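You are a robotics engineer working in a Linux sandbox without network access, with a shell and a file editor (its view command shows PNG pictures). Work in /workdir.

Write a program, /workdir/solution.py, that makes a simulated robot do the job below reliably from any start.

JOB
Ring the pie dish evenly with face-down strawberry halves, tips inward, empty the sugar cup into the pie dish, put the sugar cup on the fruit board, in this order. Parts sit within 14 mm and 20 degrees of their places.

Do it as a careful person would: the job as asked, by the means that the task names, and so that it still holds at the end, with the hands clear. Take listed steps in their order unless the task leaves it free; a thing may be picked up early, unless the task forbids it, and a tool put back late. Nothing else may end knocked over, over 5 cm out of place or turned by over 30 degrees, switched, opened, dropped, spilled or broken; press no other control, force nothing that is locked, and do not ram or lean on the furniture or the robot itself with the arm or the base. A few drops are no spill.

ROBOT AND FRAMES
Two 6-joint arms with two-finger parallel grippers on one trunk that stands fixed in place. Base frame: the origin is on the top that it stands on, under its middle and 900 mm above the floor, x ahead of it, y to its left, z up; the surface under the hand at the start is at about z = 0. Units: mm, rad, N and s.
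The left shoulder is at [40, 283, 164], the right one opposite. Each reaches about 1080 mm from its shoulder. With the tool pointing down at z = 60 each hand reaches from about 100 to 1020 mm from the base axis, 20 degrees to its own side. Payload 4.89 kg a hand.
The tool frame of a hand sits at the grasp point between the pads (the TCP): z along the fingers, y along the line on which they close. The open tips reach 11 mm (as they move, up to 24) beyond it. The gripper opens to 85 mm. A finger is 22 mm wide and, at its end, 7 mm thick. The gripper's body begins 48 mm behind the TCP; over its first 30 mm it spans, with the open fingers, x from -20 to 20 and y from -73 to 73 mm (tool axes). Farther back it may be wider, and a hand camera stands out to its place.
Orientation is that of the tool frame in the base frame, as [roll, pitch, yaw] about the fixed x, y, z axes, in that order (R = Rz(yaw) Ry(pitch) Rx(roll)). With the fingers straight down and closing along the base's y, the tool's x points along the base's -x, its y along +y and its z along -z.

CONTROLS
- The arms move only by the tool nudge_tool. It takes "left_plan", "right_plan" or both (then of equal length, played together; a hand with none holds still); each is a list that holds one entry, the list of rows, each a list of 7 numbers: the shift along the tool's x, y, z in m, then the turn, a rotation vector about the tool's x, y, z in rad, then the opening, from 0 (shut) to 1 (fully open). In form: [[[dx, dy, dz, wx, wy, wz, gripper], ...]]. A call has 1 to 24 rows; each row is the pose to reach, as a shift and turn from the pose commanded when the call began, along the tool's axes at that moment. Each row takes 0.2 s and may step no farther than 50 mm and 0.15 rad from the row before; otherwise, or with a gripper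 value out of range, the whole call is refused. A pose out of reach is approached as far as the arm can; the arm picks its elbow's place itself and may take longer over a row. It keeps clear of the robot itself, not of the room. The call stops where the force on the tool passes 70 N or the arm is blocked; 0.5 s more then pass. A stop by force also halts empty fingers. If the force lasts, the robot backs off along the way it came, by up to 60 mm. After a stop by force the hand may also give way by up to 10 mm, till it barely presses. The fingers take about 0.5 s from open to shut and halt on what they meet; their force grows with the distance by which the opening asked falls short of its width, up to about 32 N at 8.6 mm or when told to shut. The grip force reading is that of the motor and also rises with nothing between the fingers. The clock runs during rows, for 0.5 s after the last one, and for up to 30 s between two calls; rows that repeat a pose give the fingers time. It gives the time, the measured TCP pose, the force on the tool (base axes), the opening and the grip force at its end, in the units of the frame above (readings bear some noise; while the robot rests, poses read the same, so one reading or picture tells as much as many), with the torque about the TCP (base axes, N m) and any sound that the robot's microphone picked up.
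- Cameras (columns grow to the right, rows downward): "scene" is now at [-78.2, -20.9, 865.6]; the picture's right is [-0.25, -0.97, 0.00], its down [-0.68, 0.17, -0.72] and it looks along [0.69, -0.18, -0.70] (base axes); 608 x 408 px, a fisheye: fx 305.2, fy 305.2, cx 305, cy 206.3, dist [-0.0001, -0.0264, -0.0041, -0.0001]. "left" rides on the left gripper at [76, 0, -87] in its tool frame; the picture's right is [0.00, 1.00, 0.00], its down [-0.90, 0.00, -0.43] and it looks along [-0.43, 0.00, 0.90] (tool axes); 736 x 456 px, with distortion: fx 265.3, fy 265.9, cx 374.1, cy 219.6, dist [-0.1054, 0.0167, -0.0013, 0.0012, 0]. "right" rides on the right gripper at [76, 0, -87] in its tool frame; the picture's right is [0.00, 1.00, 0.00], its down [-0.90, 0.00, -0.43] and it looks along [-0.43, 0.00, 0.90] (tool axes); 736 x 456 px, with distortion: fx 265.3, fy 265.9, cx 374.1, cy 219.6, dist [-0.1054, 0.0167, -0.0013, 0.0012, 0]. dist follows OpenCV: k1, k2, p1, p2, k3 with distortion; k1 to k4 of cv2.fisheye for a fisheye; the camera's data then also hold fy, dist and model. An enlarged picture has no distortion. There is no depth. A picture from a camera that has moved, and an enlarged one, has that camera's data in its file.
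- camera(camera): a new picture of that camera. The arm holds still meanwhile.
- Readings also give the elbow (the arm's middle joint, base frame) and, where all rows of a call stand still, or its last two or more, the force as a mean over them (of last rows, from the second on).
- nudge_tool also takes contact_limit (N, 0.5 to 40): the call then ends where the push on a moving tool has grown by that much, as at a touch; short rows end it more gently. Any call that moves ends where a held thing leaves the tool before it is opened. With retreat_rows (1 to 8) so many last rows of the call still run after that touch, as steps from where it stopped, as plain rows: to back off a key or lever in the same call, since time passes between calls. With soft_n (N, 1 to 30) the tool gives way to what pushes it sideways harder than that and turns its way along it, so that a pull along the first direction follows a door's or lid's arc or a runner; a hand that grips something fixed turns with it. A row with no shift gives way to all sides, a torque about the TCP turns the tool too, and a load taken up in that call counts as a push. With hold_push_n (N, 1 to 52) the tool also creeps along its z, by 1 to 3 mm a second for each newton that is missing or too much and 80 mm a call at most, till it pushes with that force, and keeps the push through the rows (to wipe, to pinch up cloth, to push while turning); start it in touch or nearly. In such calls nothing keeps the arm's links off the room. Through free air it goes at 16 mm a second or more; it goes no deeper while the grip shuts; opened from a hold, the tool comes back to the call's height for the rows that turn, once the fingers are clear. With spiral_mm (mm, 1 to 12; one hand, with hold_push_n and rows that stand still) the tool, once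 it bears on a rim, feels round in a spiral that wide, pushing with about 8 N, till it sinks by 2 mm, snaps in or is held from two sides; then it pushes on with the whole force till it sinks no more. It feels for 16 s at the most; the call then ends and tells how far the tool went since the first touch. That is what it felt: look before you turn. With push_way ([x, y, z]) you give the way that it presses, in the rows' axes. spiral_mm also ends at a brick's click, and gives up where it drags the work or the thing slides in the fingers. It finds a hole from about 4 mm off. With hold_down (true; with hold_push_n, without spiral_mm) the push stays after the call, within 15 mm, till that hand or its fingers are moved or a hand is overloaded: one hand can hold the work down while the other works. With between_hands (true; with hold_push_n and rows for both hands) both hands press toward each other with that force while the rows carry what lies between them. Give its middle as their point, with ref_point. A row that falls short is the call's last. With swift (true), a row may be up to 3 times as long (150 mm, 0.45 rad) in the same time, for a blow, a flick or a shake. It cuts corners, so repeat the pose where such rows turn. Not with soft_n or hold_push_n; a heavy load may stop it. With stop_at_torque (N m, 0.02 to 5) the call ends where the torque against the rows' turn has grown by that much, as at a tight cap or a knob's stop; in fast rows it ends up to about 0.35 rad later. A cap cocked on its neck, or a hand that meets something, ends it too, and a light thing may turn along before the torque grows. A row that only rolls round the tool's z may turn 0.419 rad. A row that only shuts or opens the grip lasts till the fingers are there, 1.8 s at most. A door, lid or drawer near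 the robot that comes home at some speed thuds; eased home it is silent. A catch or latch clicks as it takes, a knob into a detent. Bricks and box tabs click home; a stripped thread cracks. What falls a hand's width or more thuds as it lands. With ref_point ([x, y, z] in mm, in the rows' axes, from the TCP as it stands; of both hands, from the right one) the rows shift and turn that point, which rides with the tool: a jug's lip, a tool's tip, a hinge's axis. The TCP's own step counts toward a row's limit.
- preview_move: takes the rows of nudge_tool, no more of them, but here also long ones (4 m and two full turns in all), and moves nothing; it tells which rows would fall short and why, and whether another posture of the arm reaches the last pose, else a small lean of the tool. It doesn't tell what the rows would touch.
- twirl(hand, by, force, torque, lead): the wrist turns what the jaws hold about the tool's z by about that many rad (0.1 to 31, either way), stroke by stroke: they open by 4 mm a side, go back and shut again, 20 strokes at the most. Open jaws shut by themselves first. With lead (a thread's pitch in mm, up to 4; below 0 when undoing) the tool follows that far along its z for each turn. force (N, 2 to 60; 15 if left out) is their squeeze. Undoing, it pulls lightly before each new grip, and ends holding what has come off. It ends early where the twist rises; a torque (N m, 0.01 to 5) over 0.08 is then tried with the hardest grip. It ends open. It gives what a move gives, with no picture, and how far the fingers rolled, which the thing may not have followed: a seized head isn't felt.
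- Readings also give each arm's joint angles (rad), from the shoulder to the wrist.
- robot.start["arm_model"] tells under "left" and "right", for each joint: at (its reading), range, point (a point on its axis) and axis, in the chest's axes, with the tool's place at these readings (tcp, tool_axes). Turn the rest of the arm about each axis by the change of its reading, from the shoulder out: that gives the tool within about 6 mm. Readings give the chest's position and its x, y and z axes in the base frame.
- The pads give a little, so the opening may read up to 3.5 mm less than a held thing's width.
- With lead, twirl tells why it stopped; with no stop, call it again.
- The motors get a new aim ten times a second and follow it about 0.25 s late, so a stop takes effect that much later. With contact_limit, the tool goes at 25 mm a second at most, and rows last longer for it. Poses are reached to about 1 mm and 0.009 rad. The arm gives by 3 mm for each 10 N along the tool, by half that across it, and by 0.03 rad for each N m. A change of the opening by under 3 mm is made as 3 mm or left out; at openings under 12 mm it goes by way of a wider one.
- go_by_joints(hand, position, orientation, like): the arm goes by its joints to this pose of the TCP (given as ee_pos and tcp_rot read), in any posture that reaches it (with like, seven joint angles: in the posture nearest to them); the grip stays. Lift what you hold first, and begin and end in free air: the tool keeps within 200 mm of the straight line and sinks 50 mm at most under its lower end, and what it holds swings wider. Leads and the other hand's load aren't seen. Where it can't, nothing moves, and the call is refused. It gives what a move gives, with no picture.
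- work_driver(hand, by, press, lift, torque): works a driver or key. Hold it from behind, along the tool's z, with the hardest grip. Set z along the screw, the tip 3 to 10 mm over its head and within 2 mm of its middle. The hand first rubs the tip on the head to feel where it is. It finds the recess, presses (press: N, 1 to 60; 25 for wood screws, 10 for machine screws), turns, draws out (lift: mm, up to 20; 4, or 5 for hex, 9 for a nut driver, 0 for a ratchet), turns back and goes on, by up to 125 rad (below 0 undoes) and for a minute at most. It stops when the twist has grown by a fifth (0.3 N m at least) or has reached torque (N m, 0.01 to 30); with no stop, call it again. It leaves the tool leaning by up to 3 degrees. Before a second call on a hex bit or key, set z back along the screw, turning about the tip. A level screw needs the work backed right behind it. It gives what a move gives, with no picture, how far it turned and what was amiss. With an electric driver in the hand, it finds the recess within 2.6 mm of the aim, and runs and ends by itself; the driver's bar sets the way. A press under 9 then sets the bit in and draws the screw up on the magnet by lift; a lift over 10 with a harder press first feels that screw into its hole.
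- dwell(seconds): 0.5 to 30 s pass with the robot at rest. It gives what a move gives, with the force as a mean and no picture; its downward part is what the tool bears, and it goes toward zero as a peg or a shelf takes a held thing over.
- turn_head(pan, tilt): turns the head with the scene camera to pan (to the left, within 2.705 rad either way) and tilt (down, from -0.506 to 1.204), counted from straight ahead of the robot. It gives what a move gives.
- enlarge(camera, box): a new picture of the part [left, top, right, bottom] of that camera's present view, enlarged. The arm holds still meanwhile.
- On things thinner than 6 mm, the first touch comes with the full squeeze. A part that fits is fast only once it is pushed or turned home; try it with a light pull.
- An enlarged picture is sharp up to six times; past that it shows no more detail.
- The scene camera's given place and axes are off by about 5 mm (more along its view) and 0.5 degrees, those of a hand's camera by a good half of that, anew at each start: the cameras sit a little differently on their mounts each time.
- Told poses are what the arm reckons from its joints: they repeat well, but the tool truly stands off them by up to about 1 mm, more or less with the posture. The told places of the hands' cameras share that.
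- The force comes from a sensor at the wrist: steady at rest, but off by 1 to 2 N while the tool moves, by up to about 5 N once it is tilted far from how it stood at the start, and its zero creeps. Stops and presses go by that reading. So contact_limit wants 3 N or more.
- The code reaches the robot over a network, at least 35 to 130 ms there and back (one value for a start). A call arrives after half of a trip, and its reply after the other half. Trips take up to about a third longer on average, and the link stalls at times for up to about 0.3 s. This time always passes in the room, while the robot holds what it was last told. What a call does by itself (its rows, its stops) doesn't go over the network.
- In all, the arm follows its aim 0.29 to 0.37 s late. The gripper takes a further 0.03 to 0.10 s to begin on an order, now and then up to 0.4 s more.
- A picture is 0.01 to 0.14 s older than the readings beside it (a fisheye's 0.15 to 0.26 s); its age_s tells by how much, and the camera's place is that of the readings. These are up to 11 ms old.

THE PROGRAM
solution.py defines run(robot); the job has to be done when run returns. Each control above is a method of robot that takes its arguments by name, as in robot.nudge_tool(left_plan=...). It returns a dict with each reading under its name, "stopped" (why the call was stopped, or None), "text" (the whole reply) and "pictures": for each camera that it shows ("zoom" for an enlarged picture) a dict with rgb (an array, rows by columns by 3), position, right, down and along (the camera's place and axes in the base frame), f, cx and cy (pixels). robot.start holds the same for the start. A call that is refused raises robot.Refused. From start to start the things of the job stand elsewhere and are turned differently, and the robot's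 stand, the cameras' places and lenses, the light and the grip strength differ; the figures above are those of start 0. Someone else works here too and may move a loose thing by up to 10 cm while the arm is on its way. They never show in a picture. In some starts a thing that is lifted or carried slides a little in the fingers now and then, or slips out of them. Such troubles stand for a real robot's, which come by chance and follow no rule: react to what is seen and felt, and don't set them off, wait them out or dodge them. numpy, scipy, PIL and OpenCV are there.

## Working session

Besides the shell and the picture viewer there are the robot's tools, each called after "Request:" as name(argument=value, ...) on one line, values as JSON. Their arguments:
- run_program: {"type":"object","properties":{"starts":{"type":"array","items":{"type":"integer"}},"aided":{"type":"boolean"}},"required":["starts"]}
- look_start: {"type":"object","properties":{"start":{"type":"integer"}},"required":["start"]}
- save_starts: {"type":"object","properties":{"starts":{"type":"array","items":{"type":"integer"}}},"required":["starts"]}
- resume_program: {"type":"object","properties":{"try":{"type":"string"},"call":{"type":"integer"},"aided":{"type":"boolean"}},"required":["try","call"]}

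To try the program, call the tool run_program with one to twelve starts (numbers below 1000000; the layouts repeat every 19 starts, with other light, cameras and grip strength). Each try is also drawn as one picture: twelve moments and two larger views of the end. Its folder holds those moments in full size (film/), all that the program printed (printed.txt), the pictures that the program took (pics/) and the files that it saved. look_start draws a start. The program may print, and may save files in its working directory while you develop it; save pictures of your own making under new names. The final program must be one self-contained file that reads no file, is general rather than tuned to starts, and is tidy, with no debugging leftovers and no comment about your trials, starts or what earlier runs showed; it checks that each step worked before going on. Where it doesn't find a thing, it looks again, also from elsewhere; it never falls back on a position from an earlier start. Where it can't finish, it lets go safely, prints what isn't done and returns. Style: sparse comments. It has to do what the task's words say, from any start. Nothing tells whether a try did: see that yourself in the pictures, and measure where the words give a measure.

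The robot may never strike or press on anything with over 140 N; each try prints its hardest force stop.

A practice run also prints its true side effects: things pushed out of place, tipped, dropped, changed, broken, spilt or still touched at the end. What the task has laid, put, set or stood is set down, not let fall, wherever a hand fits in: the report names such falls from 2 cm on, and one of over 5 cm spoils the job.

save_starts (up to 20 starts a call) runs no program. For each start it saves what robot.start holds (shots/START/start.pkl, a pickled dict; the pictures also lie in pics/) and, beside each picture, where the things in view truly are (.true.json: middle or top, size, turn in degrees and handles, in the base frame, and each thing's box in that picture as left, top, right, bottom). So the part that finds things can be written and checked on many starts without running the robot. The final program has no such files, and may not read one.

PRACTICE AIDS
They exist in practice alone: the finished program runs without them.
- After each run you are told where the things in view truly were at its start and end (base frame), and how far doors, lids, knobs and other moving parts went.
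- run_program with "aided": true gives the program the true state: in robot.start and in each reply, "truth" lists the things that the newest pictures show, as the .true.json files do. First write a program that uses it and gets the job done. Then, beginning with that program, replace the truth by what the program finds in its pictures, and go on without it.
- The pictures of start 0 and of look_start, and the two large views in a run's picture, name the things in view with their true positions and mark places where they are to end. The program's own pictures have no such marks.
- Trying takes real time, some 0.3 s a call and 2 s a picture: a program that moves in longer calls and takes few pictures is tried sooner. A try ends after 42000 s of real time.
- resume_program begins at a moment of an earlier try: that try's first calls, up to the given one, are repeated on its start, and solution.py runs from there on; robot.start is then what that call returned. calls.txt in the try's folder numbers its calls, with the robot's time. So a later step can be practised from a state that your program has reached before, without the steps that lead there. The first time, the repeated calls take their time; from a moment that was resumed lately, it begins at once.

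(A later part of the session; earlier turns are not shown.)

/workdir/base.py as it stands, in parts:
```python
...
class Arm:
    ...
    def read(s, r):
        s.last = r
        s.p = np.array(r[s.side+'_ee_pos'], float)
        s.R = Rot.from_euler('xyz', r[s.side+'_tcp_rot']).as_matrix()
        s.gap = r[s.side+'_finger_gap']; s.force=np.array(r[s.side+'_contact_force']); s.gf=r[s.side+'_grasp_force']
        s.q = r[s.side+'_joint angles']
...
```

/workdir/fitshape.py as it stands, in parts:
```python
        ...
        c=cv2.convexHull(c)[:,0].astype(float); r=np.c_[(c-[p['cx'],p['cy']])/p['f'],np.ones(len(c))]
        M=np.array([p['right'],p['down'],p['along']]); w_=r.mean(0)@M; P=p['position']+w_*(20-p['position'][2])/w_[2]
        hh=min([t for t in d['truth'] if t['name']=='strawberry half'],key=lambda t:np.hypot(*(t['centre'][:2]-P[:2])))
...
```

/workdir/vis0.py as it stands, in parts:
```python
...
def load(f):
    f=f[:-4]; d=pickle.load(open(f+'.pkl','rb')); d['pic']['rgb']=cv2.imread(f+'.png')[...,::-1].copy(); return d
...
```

```bash
cd /workdir; mkdir -p src; cat > src/a_vision.py <<'E'
"""Ring the pie dish with strawberry halves, pour the sugar in, stand the cup on the fruit board."""
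from collections import namedtuple

import cv2
import numpy as np
from scipy.optimize import least_squares, linear_sum_assignment
from scipy.spatial.transform import Rotation

# Sizes of the things, in mm.
DISH_R, DISH_H, FLOOR_R, FLOOR_Z = 101.0, 40.0, 80.0, 5.0
BOARD_SIZE, BOARD_Z = np.array([260.0, 170.0]), 12.0
CUP_R, CUP_H = 22.5, 34.0
# Radius of a half along its axis, from the cut end to the tip.
PROFILE = [(-21.8, 13.9), (-19.8, 16.3), (-16.3, 17.5), (-11.2, 18.1), (-5.1, 17.5), (2.0, 15.8),
           (9.2, 12.7), (14.2, 9.8), (18.3, 6.7), (20.8, 3.6), (21.8, 1.8)]
HALF_SHAPE = np.array([[s, r * np.cos(a), r * np.sin(a)]
                       for s, r in PROFILE for a in np.linspace(0, np.pi, 11)])

Half = namedtuple("Half", "xy tip z misfit")
Board = namedtuple("Board", "xy turn")


def unit(angle):
    return np.stack([np.cos(angle), np.sin(angle)], -1)


def wrap(angle):
    return (angle + np.pi) % (2 * np.pi) - np.pi


def dist(a, b=0.0):
    return np.linalg.norm(np.subtract(a, b), axis=-1)


def bearing(v):
    return np.arctan2(v[1], v[0])


def circle(n):
    return np.arange(n) * 2 * np.pi / n


def blur(image, sigma):
    return cv2.GaussianBlur(image, (0, 0), sigma)


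COMPASS = unit(circle(32)).T


# ---------------------------------------------------------------- pictures

class Grid:
    """A level patch of the room as an image: rows along x, columns along y."""

    def __init__(self, centre, reach, step):
        reach = np.broadcast_to(reach, 2)
        self.step, self.corner = step, np.asarray(centre) - reach
        self.shape = tuple((2 * reach / step).astype(int) + 1)
        self.xy = self.corner + step * np.stack(np.indices(self.shape), -1)

    def shifted(self, image, offset):
        """The image's value at every grid point plus the offset."""
        move = np.float32([[1, 0, -offset[1] / self.step], [0, 1, -offset[0] / self.step]])
        return cv2.warpAffine(image, move, self.shape[::-1])

    def sample(self, image, xy):
        at = ((xy - self.corner) / self.step).astype(np.float32).reshape(-1, np.shape(xy)[-2], 2)
        return cv2.remap(image, at[..., 1], at[..., 0], cv2.INTER_LINEAR).reshape(np.shape(xy)[:-1])

    def peaks(self, score, count, apart):
        score, found = score.copy(), []
        for _ in range(count):
            at = np.unravel_index(score.argmax(), self.shape)
            found.append((self.xy[at], float(score[at])))
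            score[dist(self.xy, self.xy[at]) < apart] = -np.inf
        return found


class View:
    """A hand camera's picture; `mount` is that camera's shift and turn off its told place."""

    def __init__(self, picture, mount):
        self.rgb = picture["rgb"].astype(np.float32)
        self.focal = np.array([picture["f"], picture.get("fy", picture["f"])])
        self.middle = np.array([picture["cx"], picture["cy"]])
        self.lens = np.array(picture.get("dist", np.zeros(5)), float)
        self.told_origin = np.array(picture["position"], float)
        self.told_axes = np.array([picture[k] for k in ("right", "down", "along")], float)
        self.size = np.array(self.rgb.shape[1::-1])
        self.mount = mount

    def pose(self):
        turn = Rotation.from_rotvec(self.mount[3:]).as_matrix()
        return self.told_origin + self.mount[:3] @ self.told_axes, turn.T @ self.told_axes

    def pixels(self, xy, z):
        origin, axes = self.pose()
        v = (xy - origin[:2]) @ axes[:, :2].T + (z - origin[2]) * axes[:, 2]
        x, y = np.moveaxis(np.clip(v[..., :2] / np.maximum(v[..., 2:], 1e-3), -3, 3), -1, 0)
        k1, k2, p1, p2, k3 = self.lens
        r = x * x + y * y
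        radial = 1 + r * (k1 + r * (k2 + r * k3))
        bent = np.stack([x * radial + 2 * p1 * x * y + p2 * (r + 2 * x * x),
                         y * radial + 2 * p2 * x * y + p1 * (r + 2 * y * y)], -1)
        return np.where(r[..., None] < 5, bent * self.focal + self.middle, -100.0)

    def rays(self, pixels):
        bent = ((pixels - self.middle) / self.focal).reshape(-1, 1, 2)
        flat = cv2.undistortPointsIter(bent, np.eye(3), self.lens, None, None, (cv2.TERM_CRITERIA_COUNT, 30, 0))
        return np.c_[flat[:, 0], np.ones(len(flat))]

    def cast(self, rays, z):
        origin, axes = self.pose()
        way = rays @ axes
        return origin[:2] + way[:, :2] * (z - origin[2]) / np.minimum(way[:, 2:], -1e-3)

    def plan(self, grid, z):
        """The level z seen from straight above, and where the picture covers it."""
        at = self.pixels(grid.xy, z).astype(np.float32)
        coarser = np.median(dist(at[1:], at[:-1]))
        source = blur(self.rgb, 0.4 * coarser) if coarser > 1.3 else self.rgb
        image = cv2.remap(source, at[..., 0], at[..., 1], cv2.INTER_LINEAR, borderMode=cv2.BORDER_REPLICATE)
        return image, np.all((at > 1) & (at < self.size - 2), -1)


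def colourfulness(image):
    return (image.max(-1) - image.min(-1)) / (image.max(-1) + 20)


# ---------------------------------------------------------------- halves

def red_outlines(view):
    """Convex outlines of the red things in a picture, as rays."""
    image = cv2.resize(blur(view.rgb, 0.8), None, fx=2, fy=2)
    red, green, blue = np.moveaxis(image, -1, 0)
    mask = (red - np.maximum(green, blue) > 0.2 * (red + green) + 4) & (green - blue < 0.25 * (red - blue))
    mask = cv2.morphologyEx(mask.astype(np.uint8), cv2.MORPH_OPEN, np.ones((3, 3), np.uint8))
    outlines = []
    for contour in cv2.findContours(mask, cv2.RETR_EXTERNAL, cv2.CHAIN_APPROX_SIMPLE)[0]:
        hull = (cv2.convexHull(contour)[:, 0] + 0.5) / 2 - 0.5
        if cv2.contourArea(contour) > 250 and hull.min() > 1 and np.all(hull < view.size - 2):
            outlines.append(view.rays(hull))
    return outlines


def outline_error(view, seen, xy, tip, z):
    """By how much the seen outline sticks out of a face-down half's, in every direction."""
    origin = view.pose()[0]
    flat = xy + HALF_SHAPE[:, :2] @ [unit(tip), unit(tip + np.pi / 2)]
    shadow = origin[:2] + (flat - origin[:2]) * (origin[2] - z) / (origin[2] - z - HALF_SHAPE[:, 2:])
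    error = (seen @ COMPASS).max(0) - (shadow @ COMPASS).max(0)
    return error - np.clip(error.mean(), -1.2, 1.2)


def fit_half(view, rays, z):
    seen = view.cast(rays, z)

    def centred(tip):
        xy = seen.mean(0)
        for _ in range(2):
            xy = xy + 1.9 * (COMPASS * outline_error(view, seen, xy, tip, z)).mean(1)
        return (outline_error(view, seen, xy, tip, z) ** 2).sum(), [*xy, tip]

    fit = least_squares(lambda p: outline_error(view, seen, p[:2], p[2], z), min(map(centred, circle(18)))[1])
    return Half(fit.x[:2], wrap(fit.x[2]), z, np.sqrt((fit.fun ** 2).mean()))


# ---------------------------------------------------------------- rims

def line_strength(grey, angle, width, length):
    """Response to a thin dark line that runs across the direction `angle`; sizes in pixels."""
    span = np.arange(-int(2 * length), int(2 * length) + 1)
    rows, cols = np.meshgrid(span, span, indexing="ij")
    across = (rows * np.cos(angle) + cols * np.sin(angle)) / width
    along = (cols * np.cos(angle) - rows * np.sin(angle)) / length
    bell = np.exp(-0.5 * (across ** 2 + along ** 2))
    kernel = bell * (across ** 2 - (bell * across ** 2).sum() / bell.sum())
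    return cv2.filter2D(grey, -1, (kernel / bell.sum()).astype(np.float32))


def rim_votes(view, grid, radius, z, width):
    """For every grid point: the summed evidence of a rim round it, and the share of that rim in view."""
    image, seen = view.plan(grid, z)
    grey = np.log(image.mean(-1) + 8)
    seen = seen.astype(np.float32)
    votes, cover = np.zeros((2, *grid.shape), np.float32)
    for angle in circle(48)[:24]:
        line = np.abs(line_strength(grey, angle, width / grid.step, (0.6 * radius ** 0.5 + 1) / grid.step))
        noise = np.median(line[seen > 0]) + 1e-4 if seen.any() else 1.0
        line = (np.minimum(line / noise, 6) - 1.7) * seen
        for way in (unit(angle), -unit(angle)):
            votes += grid.shifted(line, radius * way) / 48
            cover += grid.shifted(seen, radius * way) / 48
    return votes, cover
E
cat > t1.py <<'E'
import sys,pickle,json,time
exec(open('src/a_vision.py').read())
def truth(s):
    th={}
    for c in ['scene','left','right']:
        for t in json.load(open(f'shots/{s}/pics/000_{c}.true.json'))['things']: th[(t['name'],tuple(t['centre']))]=t
    return list(th.values())
for s in range(19):
    d=pickle.load(open(f'shots/{s}/start.pkl','rb')); T=truth(s)
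    V=[View(d['pictures'][c],np.zeros(6)) for c in('left','right')]
    t0=time.time()
    g=Grid([600,-50],[330,750],1.5)
    for name,R,z,w in (('pie dish',99,38,1.8),('sugar cup',22,34,1.8)):
        vs=[rim_votes(v,g,R,z,w) for v in V]
        sc=sum(blur(v[0],1.5) for v in vs)/np.maximum(sum(v[1] for v in vs),1)
        c=[t for t in T if t['name']==name][0]['centre'][:2]
        print(s,name,[(np.round(p-c).astype(int).tolist(),round(v,2)) for p,v in g.peaks(sc,4,25)])
    H=[t for t in T if t['name']=='strawberry half']; o=[]
    for r in red_outlines(V[0]):
        h=fit_half(V[0],r,12); t=min(H,key=lambda t:dist(t['centre'][:2],h.xy))
        o.append((int(dist(t['centre'][:2],h.xy)),int(np.degrees(wrap(h.tip-np.radians(t['yaw']+90)))),round(float(h.misfit),1)))
    print('   ',o,round(time.time()-t0,1))
E
python3 t1.py
```

```text
0 pie dish [([-275, 444], 3.04), ([-299, 464], 2.73), ([-308, 434], 2.7), ([-262, 309], 2.64)]
0 sugar cup [([30, 572], 3.78), ([-301, -367], 3.71), ([-306, -316], 3.69), ([-288, -343], 3.66)]
    [(4, -3, 0.8), (4, -4, 1.5), (4, 0, 1.3), (5, 0, 0.6), (4, 0, 1.0), (5, -1, 1.1), (4, -1, 1.0), (256, 155, 3.6), (286, 5, 3.7), (211, 68, 14.2), (251, -67, 3.3), (285, -31, 2.4), (321, 1, 2.9), (266, -45, 7.2)] 2.3
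1 pie dish [([-296, 446], 2.65), ([-319, 427], 2.46), ([-342, 373], 2.43), ([-282, 426], 2.36)]
1 sugar cup [([-366, 302], 3.65), ([-351, 262], 3.64), ([-388, 282], 3.63), ([-380, -326], 3.58)]
    [(5, 3, 1.1), (4, 0, 1.8), (3, -2, 1.7), (1, -4, 1.1), (5, -2, 1.8), (3, -1, 1.5), (2, 0, 1.3), (221, 129, 3.5), (254, -23, 3.9), (180, -177, 13.7), (211, 44, 3.7), (246, -56, 2.5), (285, -24, 2.9), (237, 61, 7.3), (357, -104, 8.9), (292, -48, 2.3), (321, 177, 3.2), (324, 83, 27.1), (398, -93, 11.9)] 2.4
2 pie dish [([-324, 342], 2.89), ([-332, 292], 2.78), ([-282, 342], 2.72), ([-367, 39], 2.55)]
2 sugar cup [([-311, 205], 3.76), ([-274, 228], 3.74), ([-304, 242], 3.71), ([-300, 894], 3.63)]
    [(1, 1, 2.4), (1, 1, 1.0), (1, 0, 1.5), (2, 1, 2.0), (1, 0, 1.5), (2, 1, 1.2), (2, -1, 1.0), (184, 150, 3.4), (192, -3, 3.9), (188, 49, 14.5), (203, -85, 3.4), (220, 172, 2.6), (241, -4, 2.8), (245, -53, 7.5), (406, -39, 10.2), (274, -178, 2.1), (294, -160, 2.9), (366, 154, 27.5)] 2.4
3 pie dish [([-319, 394], 2.21), ([-324, 358], 2.18), ([-328, 297], 2.12), ([-352, 288], 2.11)]
3 sugar cup [([-308, 241], 3.91), ([-304, 214], 3.72), ([-326, 272], 3.68), ([-331, 208], 3.67)]
    [(3, 0, 1.8), (3, 0, 0.2), (3, -1, 0.4), (3, 0, 0.8), (2, -1, 1.1), (2, 0, 0.6), (2, 0, 0.3), (110, -135, 11.5), (154, 142, 3.5), (173, -7, 3.7), (156, 43, 13.0)] 2.3
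4 pie dish [([-214, 334], 2.71), ([55, 958], 2.37), ([-242, 332], 2.37), ([-40, 272], 2.36)]
4 sugar cup [([-247, 316], 3.83), ([-211, 585], 3.82), ([-228, 936], 3.74), ([-198, 966], 3.67)]
    [(3, 0, 1.4), (2, 2, 0.7), (1, 1, 1.1), (1, -1, 0.5), (3, -2, 0.9), (1, 0, 0.9), (2, 0, 0.6), (253, 129, 3.4), (291, -21, 3.3), (188, -178, 13.9), (229, 55, 3.4), (274, -55, 2.2), (317, -22, 2.5), (242, 101, 9.7)] 2.2
5 pie dish [([-264, 313], 2.24), ([0, -4], 2.14), ([-52, -305], 2.05), ([-30, -317], 1.93)]
5 sugar cup [([-144, 600], 3.73), ([-108, 898], 3.66), ([-46, -122], 3.62), ([-197, -321], 3.58)]
    [(5, 0, 0.6), (7, 0, 0.3), (4, -1, 0.5), (3, -1, 0.3), (4, 0, 0.3), (2, 0, 0.4), (3, 0, 0.4), (186, 17, 10.0)] 2.0
6 pie dish [([-319, 384], 3.03), ([-300, 430], 2.99), ([-292, 459], 2.9), ([-328, 358], 2.8)]
6 sugar cup [([-260, 301], 3.96), ([-284, 358], 3.9), ([-271, 326], 3.84), ([-2, -6], 3.84)]
    [(2, -1, 3.0), (8, 133, 3.4), (1, -4, 2.0), (3, 1, 1.6), (1, -2, 2.1), (0, 0, 1.8), (8, 135, 2.8), (235, 141, 4.5), (270, -12, 5.1), (190, -166, 13.6), (224, 57, 4.1), (262, -43, 2.9), (302, -12, 3.4), (249, 113, 8.9)] 2.1
7 pie dish [([-303, 447], 3.01), ([-282, 306], 2.87), ([-291, 470], 2.68), ([-291, 423], 2.63)]
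7 sugar cup [([-222, 311], 3.86), ([-188, 586], 3.8), ([-208, -334], 3.77), ([-213, 588], 3.72)]
    [(4, -6, 1.6), (10, 143, 3.2), (6, 0, 1.9), (6, 0, 0.8), (5, 0, 1.4), (10, 141, 3.0), (5, 0, 1.5), (209, 151, 3.9), (229, 0, 4.3), (186, 64, 14.2), (214, -71, 3.7), (243, -37, 2.8), (272, -2, 3.4), (243, -54, 7.5)] 2.2
8 pie dish [([-322, 330], 3.18), ([-339, 364], 3.11), ([-360, 74], 2.97), ([-312, 388], 2.94)]
8 sugar cup [([-312, 230], 4.0), ([-263, 242], 3.9), ([-274, 212], 3.83), ([-304, -423], 3.83)]
    [(4, -3, 1.3), (4, -7, 2.1), (4, 1, 1.9), (4, 1, 1.0), (3, 0, 1.6), (4, -6, 2.1), (3, 0, 1.6), (237, 27, 3.8), (264, 13, 4.2), (200, 77, 13.7), (227, 144, 3.9), (264, -158, 3.1), (302, -127, 3.0), (255, 116, 7.8), (385, -61, 10.4), (311, -147, 2.5), (345, 119, 26.0), (340, 77, 3.5)] 2.4
9 pie dish [([-270, 454], 2.77), ([-292, 422], 2.59), ([-300, 394], 2.55), ([-366, 144], 2.52)]
9 sugar cup [([-296, 308], 3.86), ([-268, 292], 3.86), ([-246, 304], 3.81), ([-213, 606], 3.8)]
    [(3, -12, 2.7), (5, 148, 4.1), (4, 0, 2.7), (5, 0, 1.9), (3, 0, 2.3), (4, 152, 3.7), (4, -1, 2.4), (279, 163, 4.1), (313, 13, 5.0), (265, -60, 3.7), (221, 79, 14.1), (306, -22, 2.9), (345, 11, 4.0), (273, -42, 7.4), (316, -69, 8.7), (363, -81, 7.3)] 2.3
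10 pie dish [([-334, 438], 2.79), ([-318, 483], 2.69), ([-351, 459], 2.61), ([-342, 412], 2.58)]
10 sugar cup [([-345, 363], 3.94), ([-339, 318], 3.94), ([-318, -266], 3.87), ([-304, 348], 3.82)]
    [(3, 0, 1.5), (5, -3, 0.7), (3, -3, 1.4), (3, 2, 0.6), (3, 0, 1.0), (2, -1, 1.1), (3, 0, 1.0), (196, 15, 11.7), (316, -6, 3.6), (277, 144, 3.2), (209, -163, 14.1), (252, 58, 3.6), (298, -42, 2.3), (341, -7, 2.6), (263, 77, 7.3)] 2.1
11 pie dish [([-280, 470], 3.11), ([-315, 454], 2.84), ([-274, 432], 2.75), ([-300, 487], 2.7)]
11 sugar cup [([-184, 296], 3.9), ([-198, 266], 3.87), ([-64, 868], 3.82), ([-188, 897], 3.81)]
    [(2, -4, 1.0), (2, -5, 1.8), (1, 0, 1.6), (2, 3, 0.7), (2, 0, 1.0), (2, 0, 1.2), (2, 0, 1.2), (287, 158, 3.7), (323, 7, 4.0), (229, -150, 14.3), (268, 73, 3.7), (311, -29, 2.6), (353, 3, 3.1), (280, -47, 7.4)] 2.2
12 pie dish [([-232, 796], 2.19), ([-207, -294], 2.06), ([-33, 362], 2.06), ([-264, 494], 1.95)]
12 sugar cup [([-246, 308], 3.8), ([-224, 323], 3.62), ([-256, 354], 3.61), ([-168, 716], 3.53)]
    [(3, 1, 1.3), (1, -3, 0.8), (2, -3, 1.7), (3, 1, 0.6), (3, 0, 1.1), (3, 0, 1.4), (2, -1, 1.2), (235, -8, 4.5), (206, 143, 3.8), (177, 54, 13.7), (208, 58, 3.8), (235, -43, 2.6), (271, -9, 3.2), (233, -63, 7.4), (354, -88, 6.9)] 2.2
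13 pie dish [([-283, 688], 3.07), ([-252, 688], 3.04), ([-355, 331], 3.02), ([-290, 664], 2.93)]
13 sugar cup [([-256, 238], 3.78), ([-289, 162], 3.77), ([-289, 210], 3.76), ([-274, 860], 3.74)]
    [(2, 1, 3.7), (9, -172, 3.3), (9, 148, 3.8), (1, 5, 3.2), (2, 1, 2.9), (2, -3, 3.5), (7, 136, 4.1), (184, 5, 4.0), (196, -147, 4.4), (206, -169, 14.1), (221, 112, 3.5), (222, 179, 3.3), (243, -149, 3.0), (262, -121, 7.8), (446, 108, 24.2), (277, -169, 2.8), (294, 56, 3.8)] 2.3
14 pie dish [([-260, 477], 2.94), ([-241, 344], 2.61), ([-262, 512], 2.56), ([-248, 453], 2.53)]
14 sugar cup [([-182, 332], 4.0), ([-174, 304], 3.78), ([-118, 980], 3.77), ([-149, 1044], 3.73)]
    [(2, -2, 0.6), (2, -2, 1.0), (1, 0, 1.0), (1, 1, 0.4), (2, 0, 0.7), (2, -1, 0.6), (1, 0, 0.7), (240, 160, 3.3), (266, 10, 3.3), (194, 75, 13.5), (230, -61, 3.6)] 2.1
15 pie dish [([-280, 450], 2.33), ([-252, 454], 2.21), ([-274, 484], 2.18), ([-301, 398], 2.11)]
15 sugar cup [([-316, 268], 3.63), ([-316, 299], 3.52), ([-344, 380], 3.52), ([-332, 323], 3.41)]
    [(2, 1, 2.7), (2, 3, 1.6), (8, 137, 2.9), (0, -2, 1.5), (2, 0, 2.1), (2, -1, 2.0), (2, -1, 1.7), (307, -18, 4.5), (271, 131, 3.9), (215, -176, 13.7), (253, 45, 4.0), (295, -55, 2.8), (336, -20, 3.4), (270, 64, 7.6)] 2.2
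16 pie dish [([-282, 444], 3.01), ([-308, 442], 2.75), ([-280, 470], 2.67), ([-257, 312], 2.57)]
16 sugar cup [([-319, -272], 3.79), ([-331, 310], 3.77), ([-312, -302], 3.74), ([-334, 350], 3.71)]
    [(2, 0, 2.0), (3, 1, 0.9), (2, 0, 0.8), (1, 0, 1.5), (2, 0, 1.0), (1, 0, 0.6), (1, 0, 0.6), (196, 150, 3.5), (228, -1, 3.8), (166, 51, 14.5), (196, 66, 3.3), (226, -35, 2.3), (263, -1, 2.6), (222, -62, 7.3), (315, -37, 7.6)] 2.1
17 pie dish [([-276, 454], 2.89), ([-290, 407], 2.71), ([-246, 470], 2.65), ([-330, 148], 2.62)]
17 sugar cup [([-330, -331], 3.97), ([-302, -322], 3.88), ([-324, -404], 3.83), ([-304, 266], 3.8)]
    [(3, 0, 0.9), (3, 1, 0.4), (2, 0, 0.9), (2, -2, 0.5), (3, 0, 1.0), (3, 0, 0.7), (3, 0, 0.7), (280, 132, 2.9), (318, -19, 3.3), (215, -172, 14.7), (257, 43, 3.0), (302, -52, 1.8), (344, -19, 2.2), (270, 61, 6.8), (355, -113, 8.3), (301, 22, 8.5), (370, -77, 11.3)] 2.2
18 pie dish [([-256, 378], 2.85), ([-264, 402], 2.7), ([-236, 247], 2.56), ([-259, 427], 2.51)]
18 sugar cup [([-306, 319], 3.83), ([-243, 928], 3.78), ([-273, 931], 3.72), ([-231, 732], 3.7)]
    [(5, -6, 1.5), (10, 155, 2.9), (3, 0, 2.0), (4, 1, 1.2), (4, 0, 1.5), (4, -2, 1.7), (4, -1, 1.7), (202, 151, 3.4), (223, -1, 3.6), (179, 62, 14.3), (208, -62, 3.3), (236, -36, 2.3), (265, -4, 2.6), (234, -28, 9.9)] 2.1
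```

```bash
cd /workdir; python3 - <<'E'
import re
s=open('src/a_vision.py').read()
a=s.index('def red_outlines'); b=s.index('def outline_error')
s=s[:a]+'''def red_outlines(view):
    """Convex outlines of the red things in a picture, as rays."""
    image = cv2.resize(blur(view.rgb, 0.8), None, fx=2, fy=2)
    red, green, blue = np.moveaxis(image, -1, 0)
    redness = red - np.maximum(green, blue) - np.maximum(green - blue, 0)
    core = cv2.morphologyEx((redness > 0.2 * (red + green) + 4).astype(np.uint8), cv2.MORPH_OPEN, np.ones((3, 3)))
    fringe = redness > 0.33 * cv2.dilate(redness * core, np.ones((11, 11))) + 1
    mask = cv2.morphologyEx(core | cv2.dilate(core, np.ones((7, 7))) & fringe, cv2.MORPH_OPEN, np.ones((3, 3)))
    outlines = []
    for contour in cv2.findContours(mask, cv2.RETR_EXTERNAL, cv2.CHAIN_APPROX_SIMPLE)[0]:
        hull = (cv2.convexHull(contour)[:, 0] + 0.5) / 2 - 0.5
        if cv2.contourArea(contour) > 250 and hull.min() > 1 and np.all(hull < view.size - 2):
            outlines.append(view.rays(hull))
    return outlines


'''+s[b:]
s=s.replace('np.clip(error.mean(), -1.2, 1.2)','np.clip(error.mean(), -2.0, 1.5)')
a=s.index('def rim_votes')
s=s[:a]+'''def rim_votes(view, grid, radius, z, width):
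    """For every grid point: the summed evidence of a rim round it, and the share of that rim in view."""
    image, seen = view.plan(grid, z)
    grey = np.log(image.mean(-1) + 8)
    seen = seen.astype(np.float32)
    angles = circle(48)[:24]
    lines = np.array([line_strength(grey, a, width / grid.step, (0.6 * radius ** 0.5 + 1) / grid.step) ** 2
                      for a in angles])
    busy = blur(lines.mean(0), 2 * width / grid.step)
    lines = np.sqrt(np.minimum(lines / (busy + (np.median(busy[seen > 0]) if seen.any() else 1.0) + 1e-9), 6))
    votes, cover = np.zeros((2, *grid.shape), np.float32)
    for k, angle in enumerate(angles):
        line = blur(lines[k] - lines[(k + 12) % 24], width / grid.step) * seen
        for way in (unit(angle), -unit(angle)):
            votes += grid.shifted(line, radius * way) / 48
            cover += grid.shifted(seen, radius * way) / 48
    return votes, cover
'''
open('src/a_vision.py','w').write(s)
E
cat > t1.py <<'E'
import sys,pickle,json,time
exec(open('src/a_vision.py').read())
def truth(s):
    th={}
    for c in ['scene','left','right']:
        for t in json.load(open(f'shots/{s}/pics/000_{c}.true.json'))['things']: th[(t['name'],tuple(t['centre']))]=t
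    return list(th.values())
for s in range(19):
    d=pickle.load(open(f'shots/{s}/start.pkl','rb')); T=truth(s)
    V=[View(d['pictures'][c],np.zeros(6)) for c in('left','right')]
    t0=time.time()
    g=Grid([600,-50],[330,750],1.5); L=[]
    for name,R,z,w in (('pie dish',99,38,1.8),('sugar cup',22,34,1.8)):
        vs=[rim_votes(v,g,R,z,w) for v in V]
        sc=sum(blur(v[0],1.0) for v in vs)/np.maximum(sum(v[1] for v in vs),1)
        c=[t for t in T if t['name']==name][0]['centre'][:2]
        L.append(' '.join(f'{dist(p,c):.0f}:{v:.2f}' for p,v in g.peaks(sc,3,25)))
    H=[t for t in T if t['name']=='strawberry half']; o=[];b=[]
    for r in red_outlines(V[0]):
        h=fit_half(V[0],r,12); t=min(H,key=lambda t:dist(t['centre'][:2],h.xy))
        if dist(t['centre'][:2],h.xy)<20: o.append((abs(np.degrees(wrap(h.tip-np.radians(t['yaw']+90)))),h.misfit))
        else: b.append(h.misfit)
    print(s,' | '.join(L),'|',len(o),np.max(o,0).round(1),round(min(b),1),round(time.time()-t0,1))
E
python3 t1.py
```

```text
0 6:0.97 614:0.82 623:0.67 | 573:0.93 6:0.85 557:0.81 | 7 [1.8 1. ] 1.3 2.2
1 613:0.65 631:0.58 11:0.58 | 311:0.72 279:0.66 768:0.62 | 7 [2.3 0.7] 1.4 2.1
2 2:0.95 426:0.62 426:0.50 | 7:0.88 456:0.76 418:0.73 | 7 [1.9 0.8] 1.0 2.1
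3 3:0.84 667:0.72 394:0.60 | 6:0.79 290:0.73 831:0.69 | 7 [1.  0.7] 2.1 2.0
4 2:0.95 960:0.89 985:0.63 | 2:0.83 885:0.68 228:0.67 | 7 [2.3 0.6] 1.2 2.0
5 4:0.91 597:0.72 587:0.64 | 905:0.79 365:0.79 435:0.70 | 7 [0.9 0.5] 8.2 1.9
6 6:1.04 922:0.81 948:0.68 | 7:0.84 916:0.70 202:0.67 | 7 [4.9 1.8] 1.7 2.0
7 3:1.00 395:0.62 341:0.59 | 627:0.86 659:0.78 532:0.76 | 7 [2.8 1.3] 1.5 2.0
8 2:1.00 654:0.79 645:0.74 | 548:0.94 534:0.86 485:0.83 | 7 [2.6 0.7] 1.2 2.0
9 2:0.80 607:0.75 625:0.61 | 4:0.97 896:0.77 379:0.61 | 7 [149.1   2. ] 1.5 2.1
10 2:0.85 566:0.79 554:0.71 | 2:0.96 244:0.88 356:0.80 | 7 [2.7 0.7] 1.2 2.0
11 2:0.95 586:0.78 598:0.71 | 3:1.01 868:0.76 227:0.68 | 7 [0.9 0.7] 1.4 1.9
12 2:0.83 360:0.66 822:0.64 | 904:0.73 5:0.72 200:0.68 | 7 [0.8 0.7] 1.3 1.9
13 1:0.94 433:0.64 784:0.58 | 1:0.84 558:0.69 305:0.67 | 7 [8.2 1.5] 1.3 2.0
14 2:0.94 289:0.67 360:0.54 | 2:0.97 601:0.90 626:0.81 | 7 [1.  0.6] 1.3 1.9
15 3:0.84 588:0.58 384:0.52 | 2:0.89 252:0.78 877:0.74 | 7 [3.8 1.2] 1.7 2.1
16 0:1.04 316:0.62 387:0.56 | 3:0.85 616:0.81 437:0.77 | 7 [3.  0.7] 1.3 1.9
17 2:0.96 593:0.82 601:0.78 | 3:0.96 399:0.88 874:0.68 | 7 [1.3 0.9] 0.9 2.0
18 4:0.99 377:0.66 378:0.59 | 5:0.86 643:0.76 618:0.75 | 7 [9.  1.2] 1.0 2.0
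```

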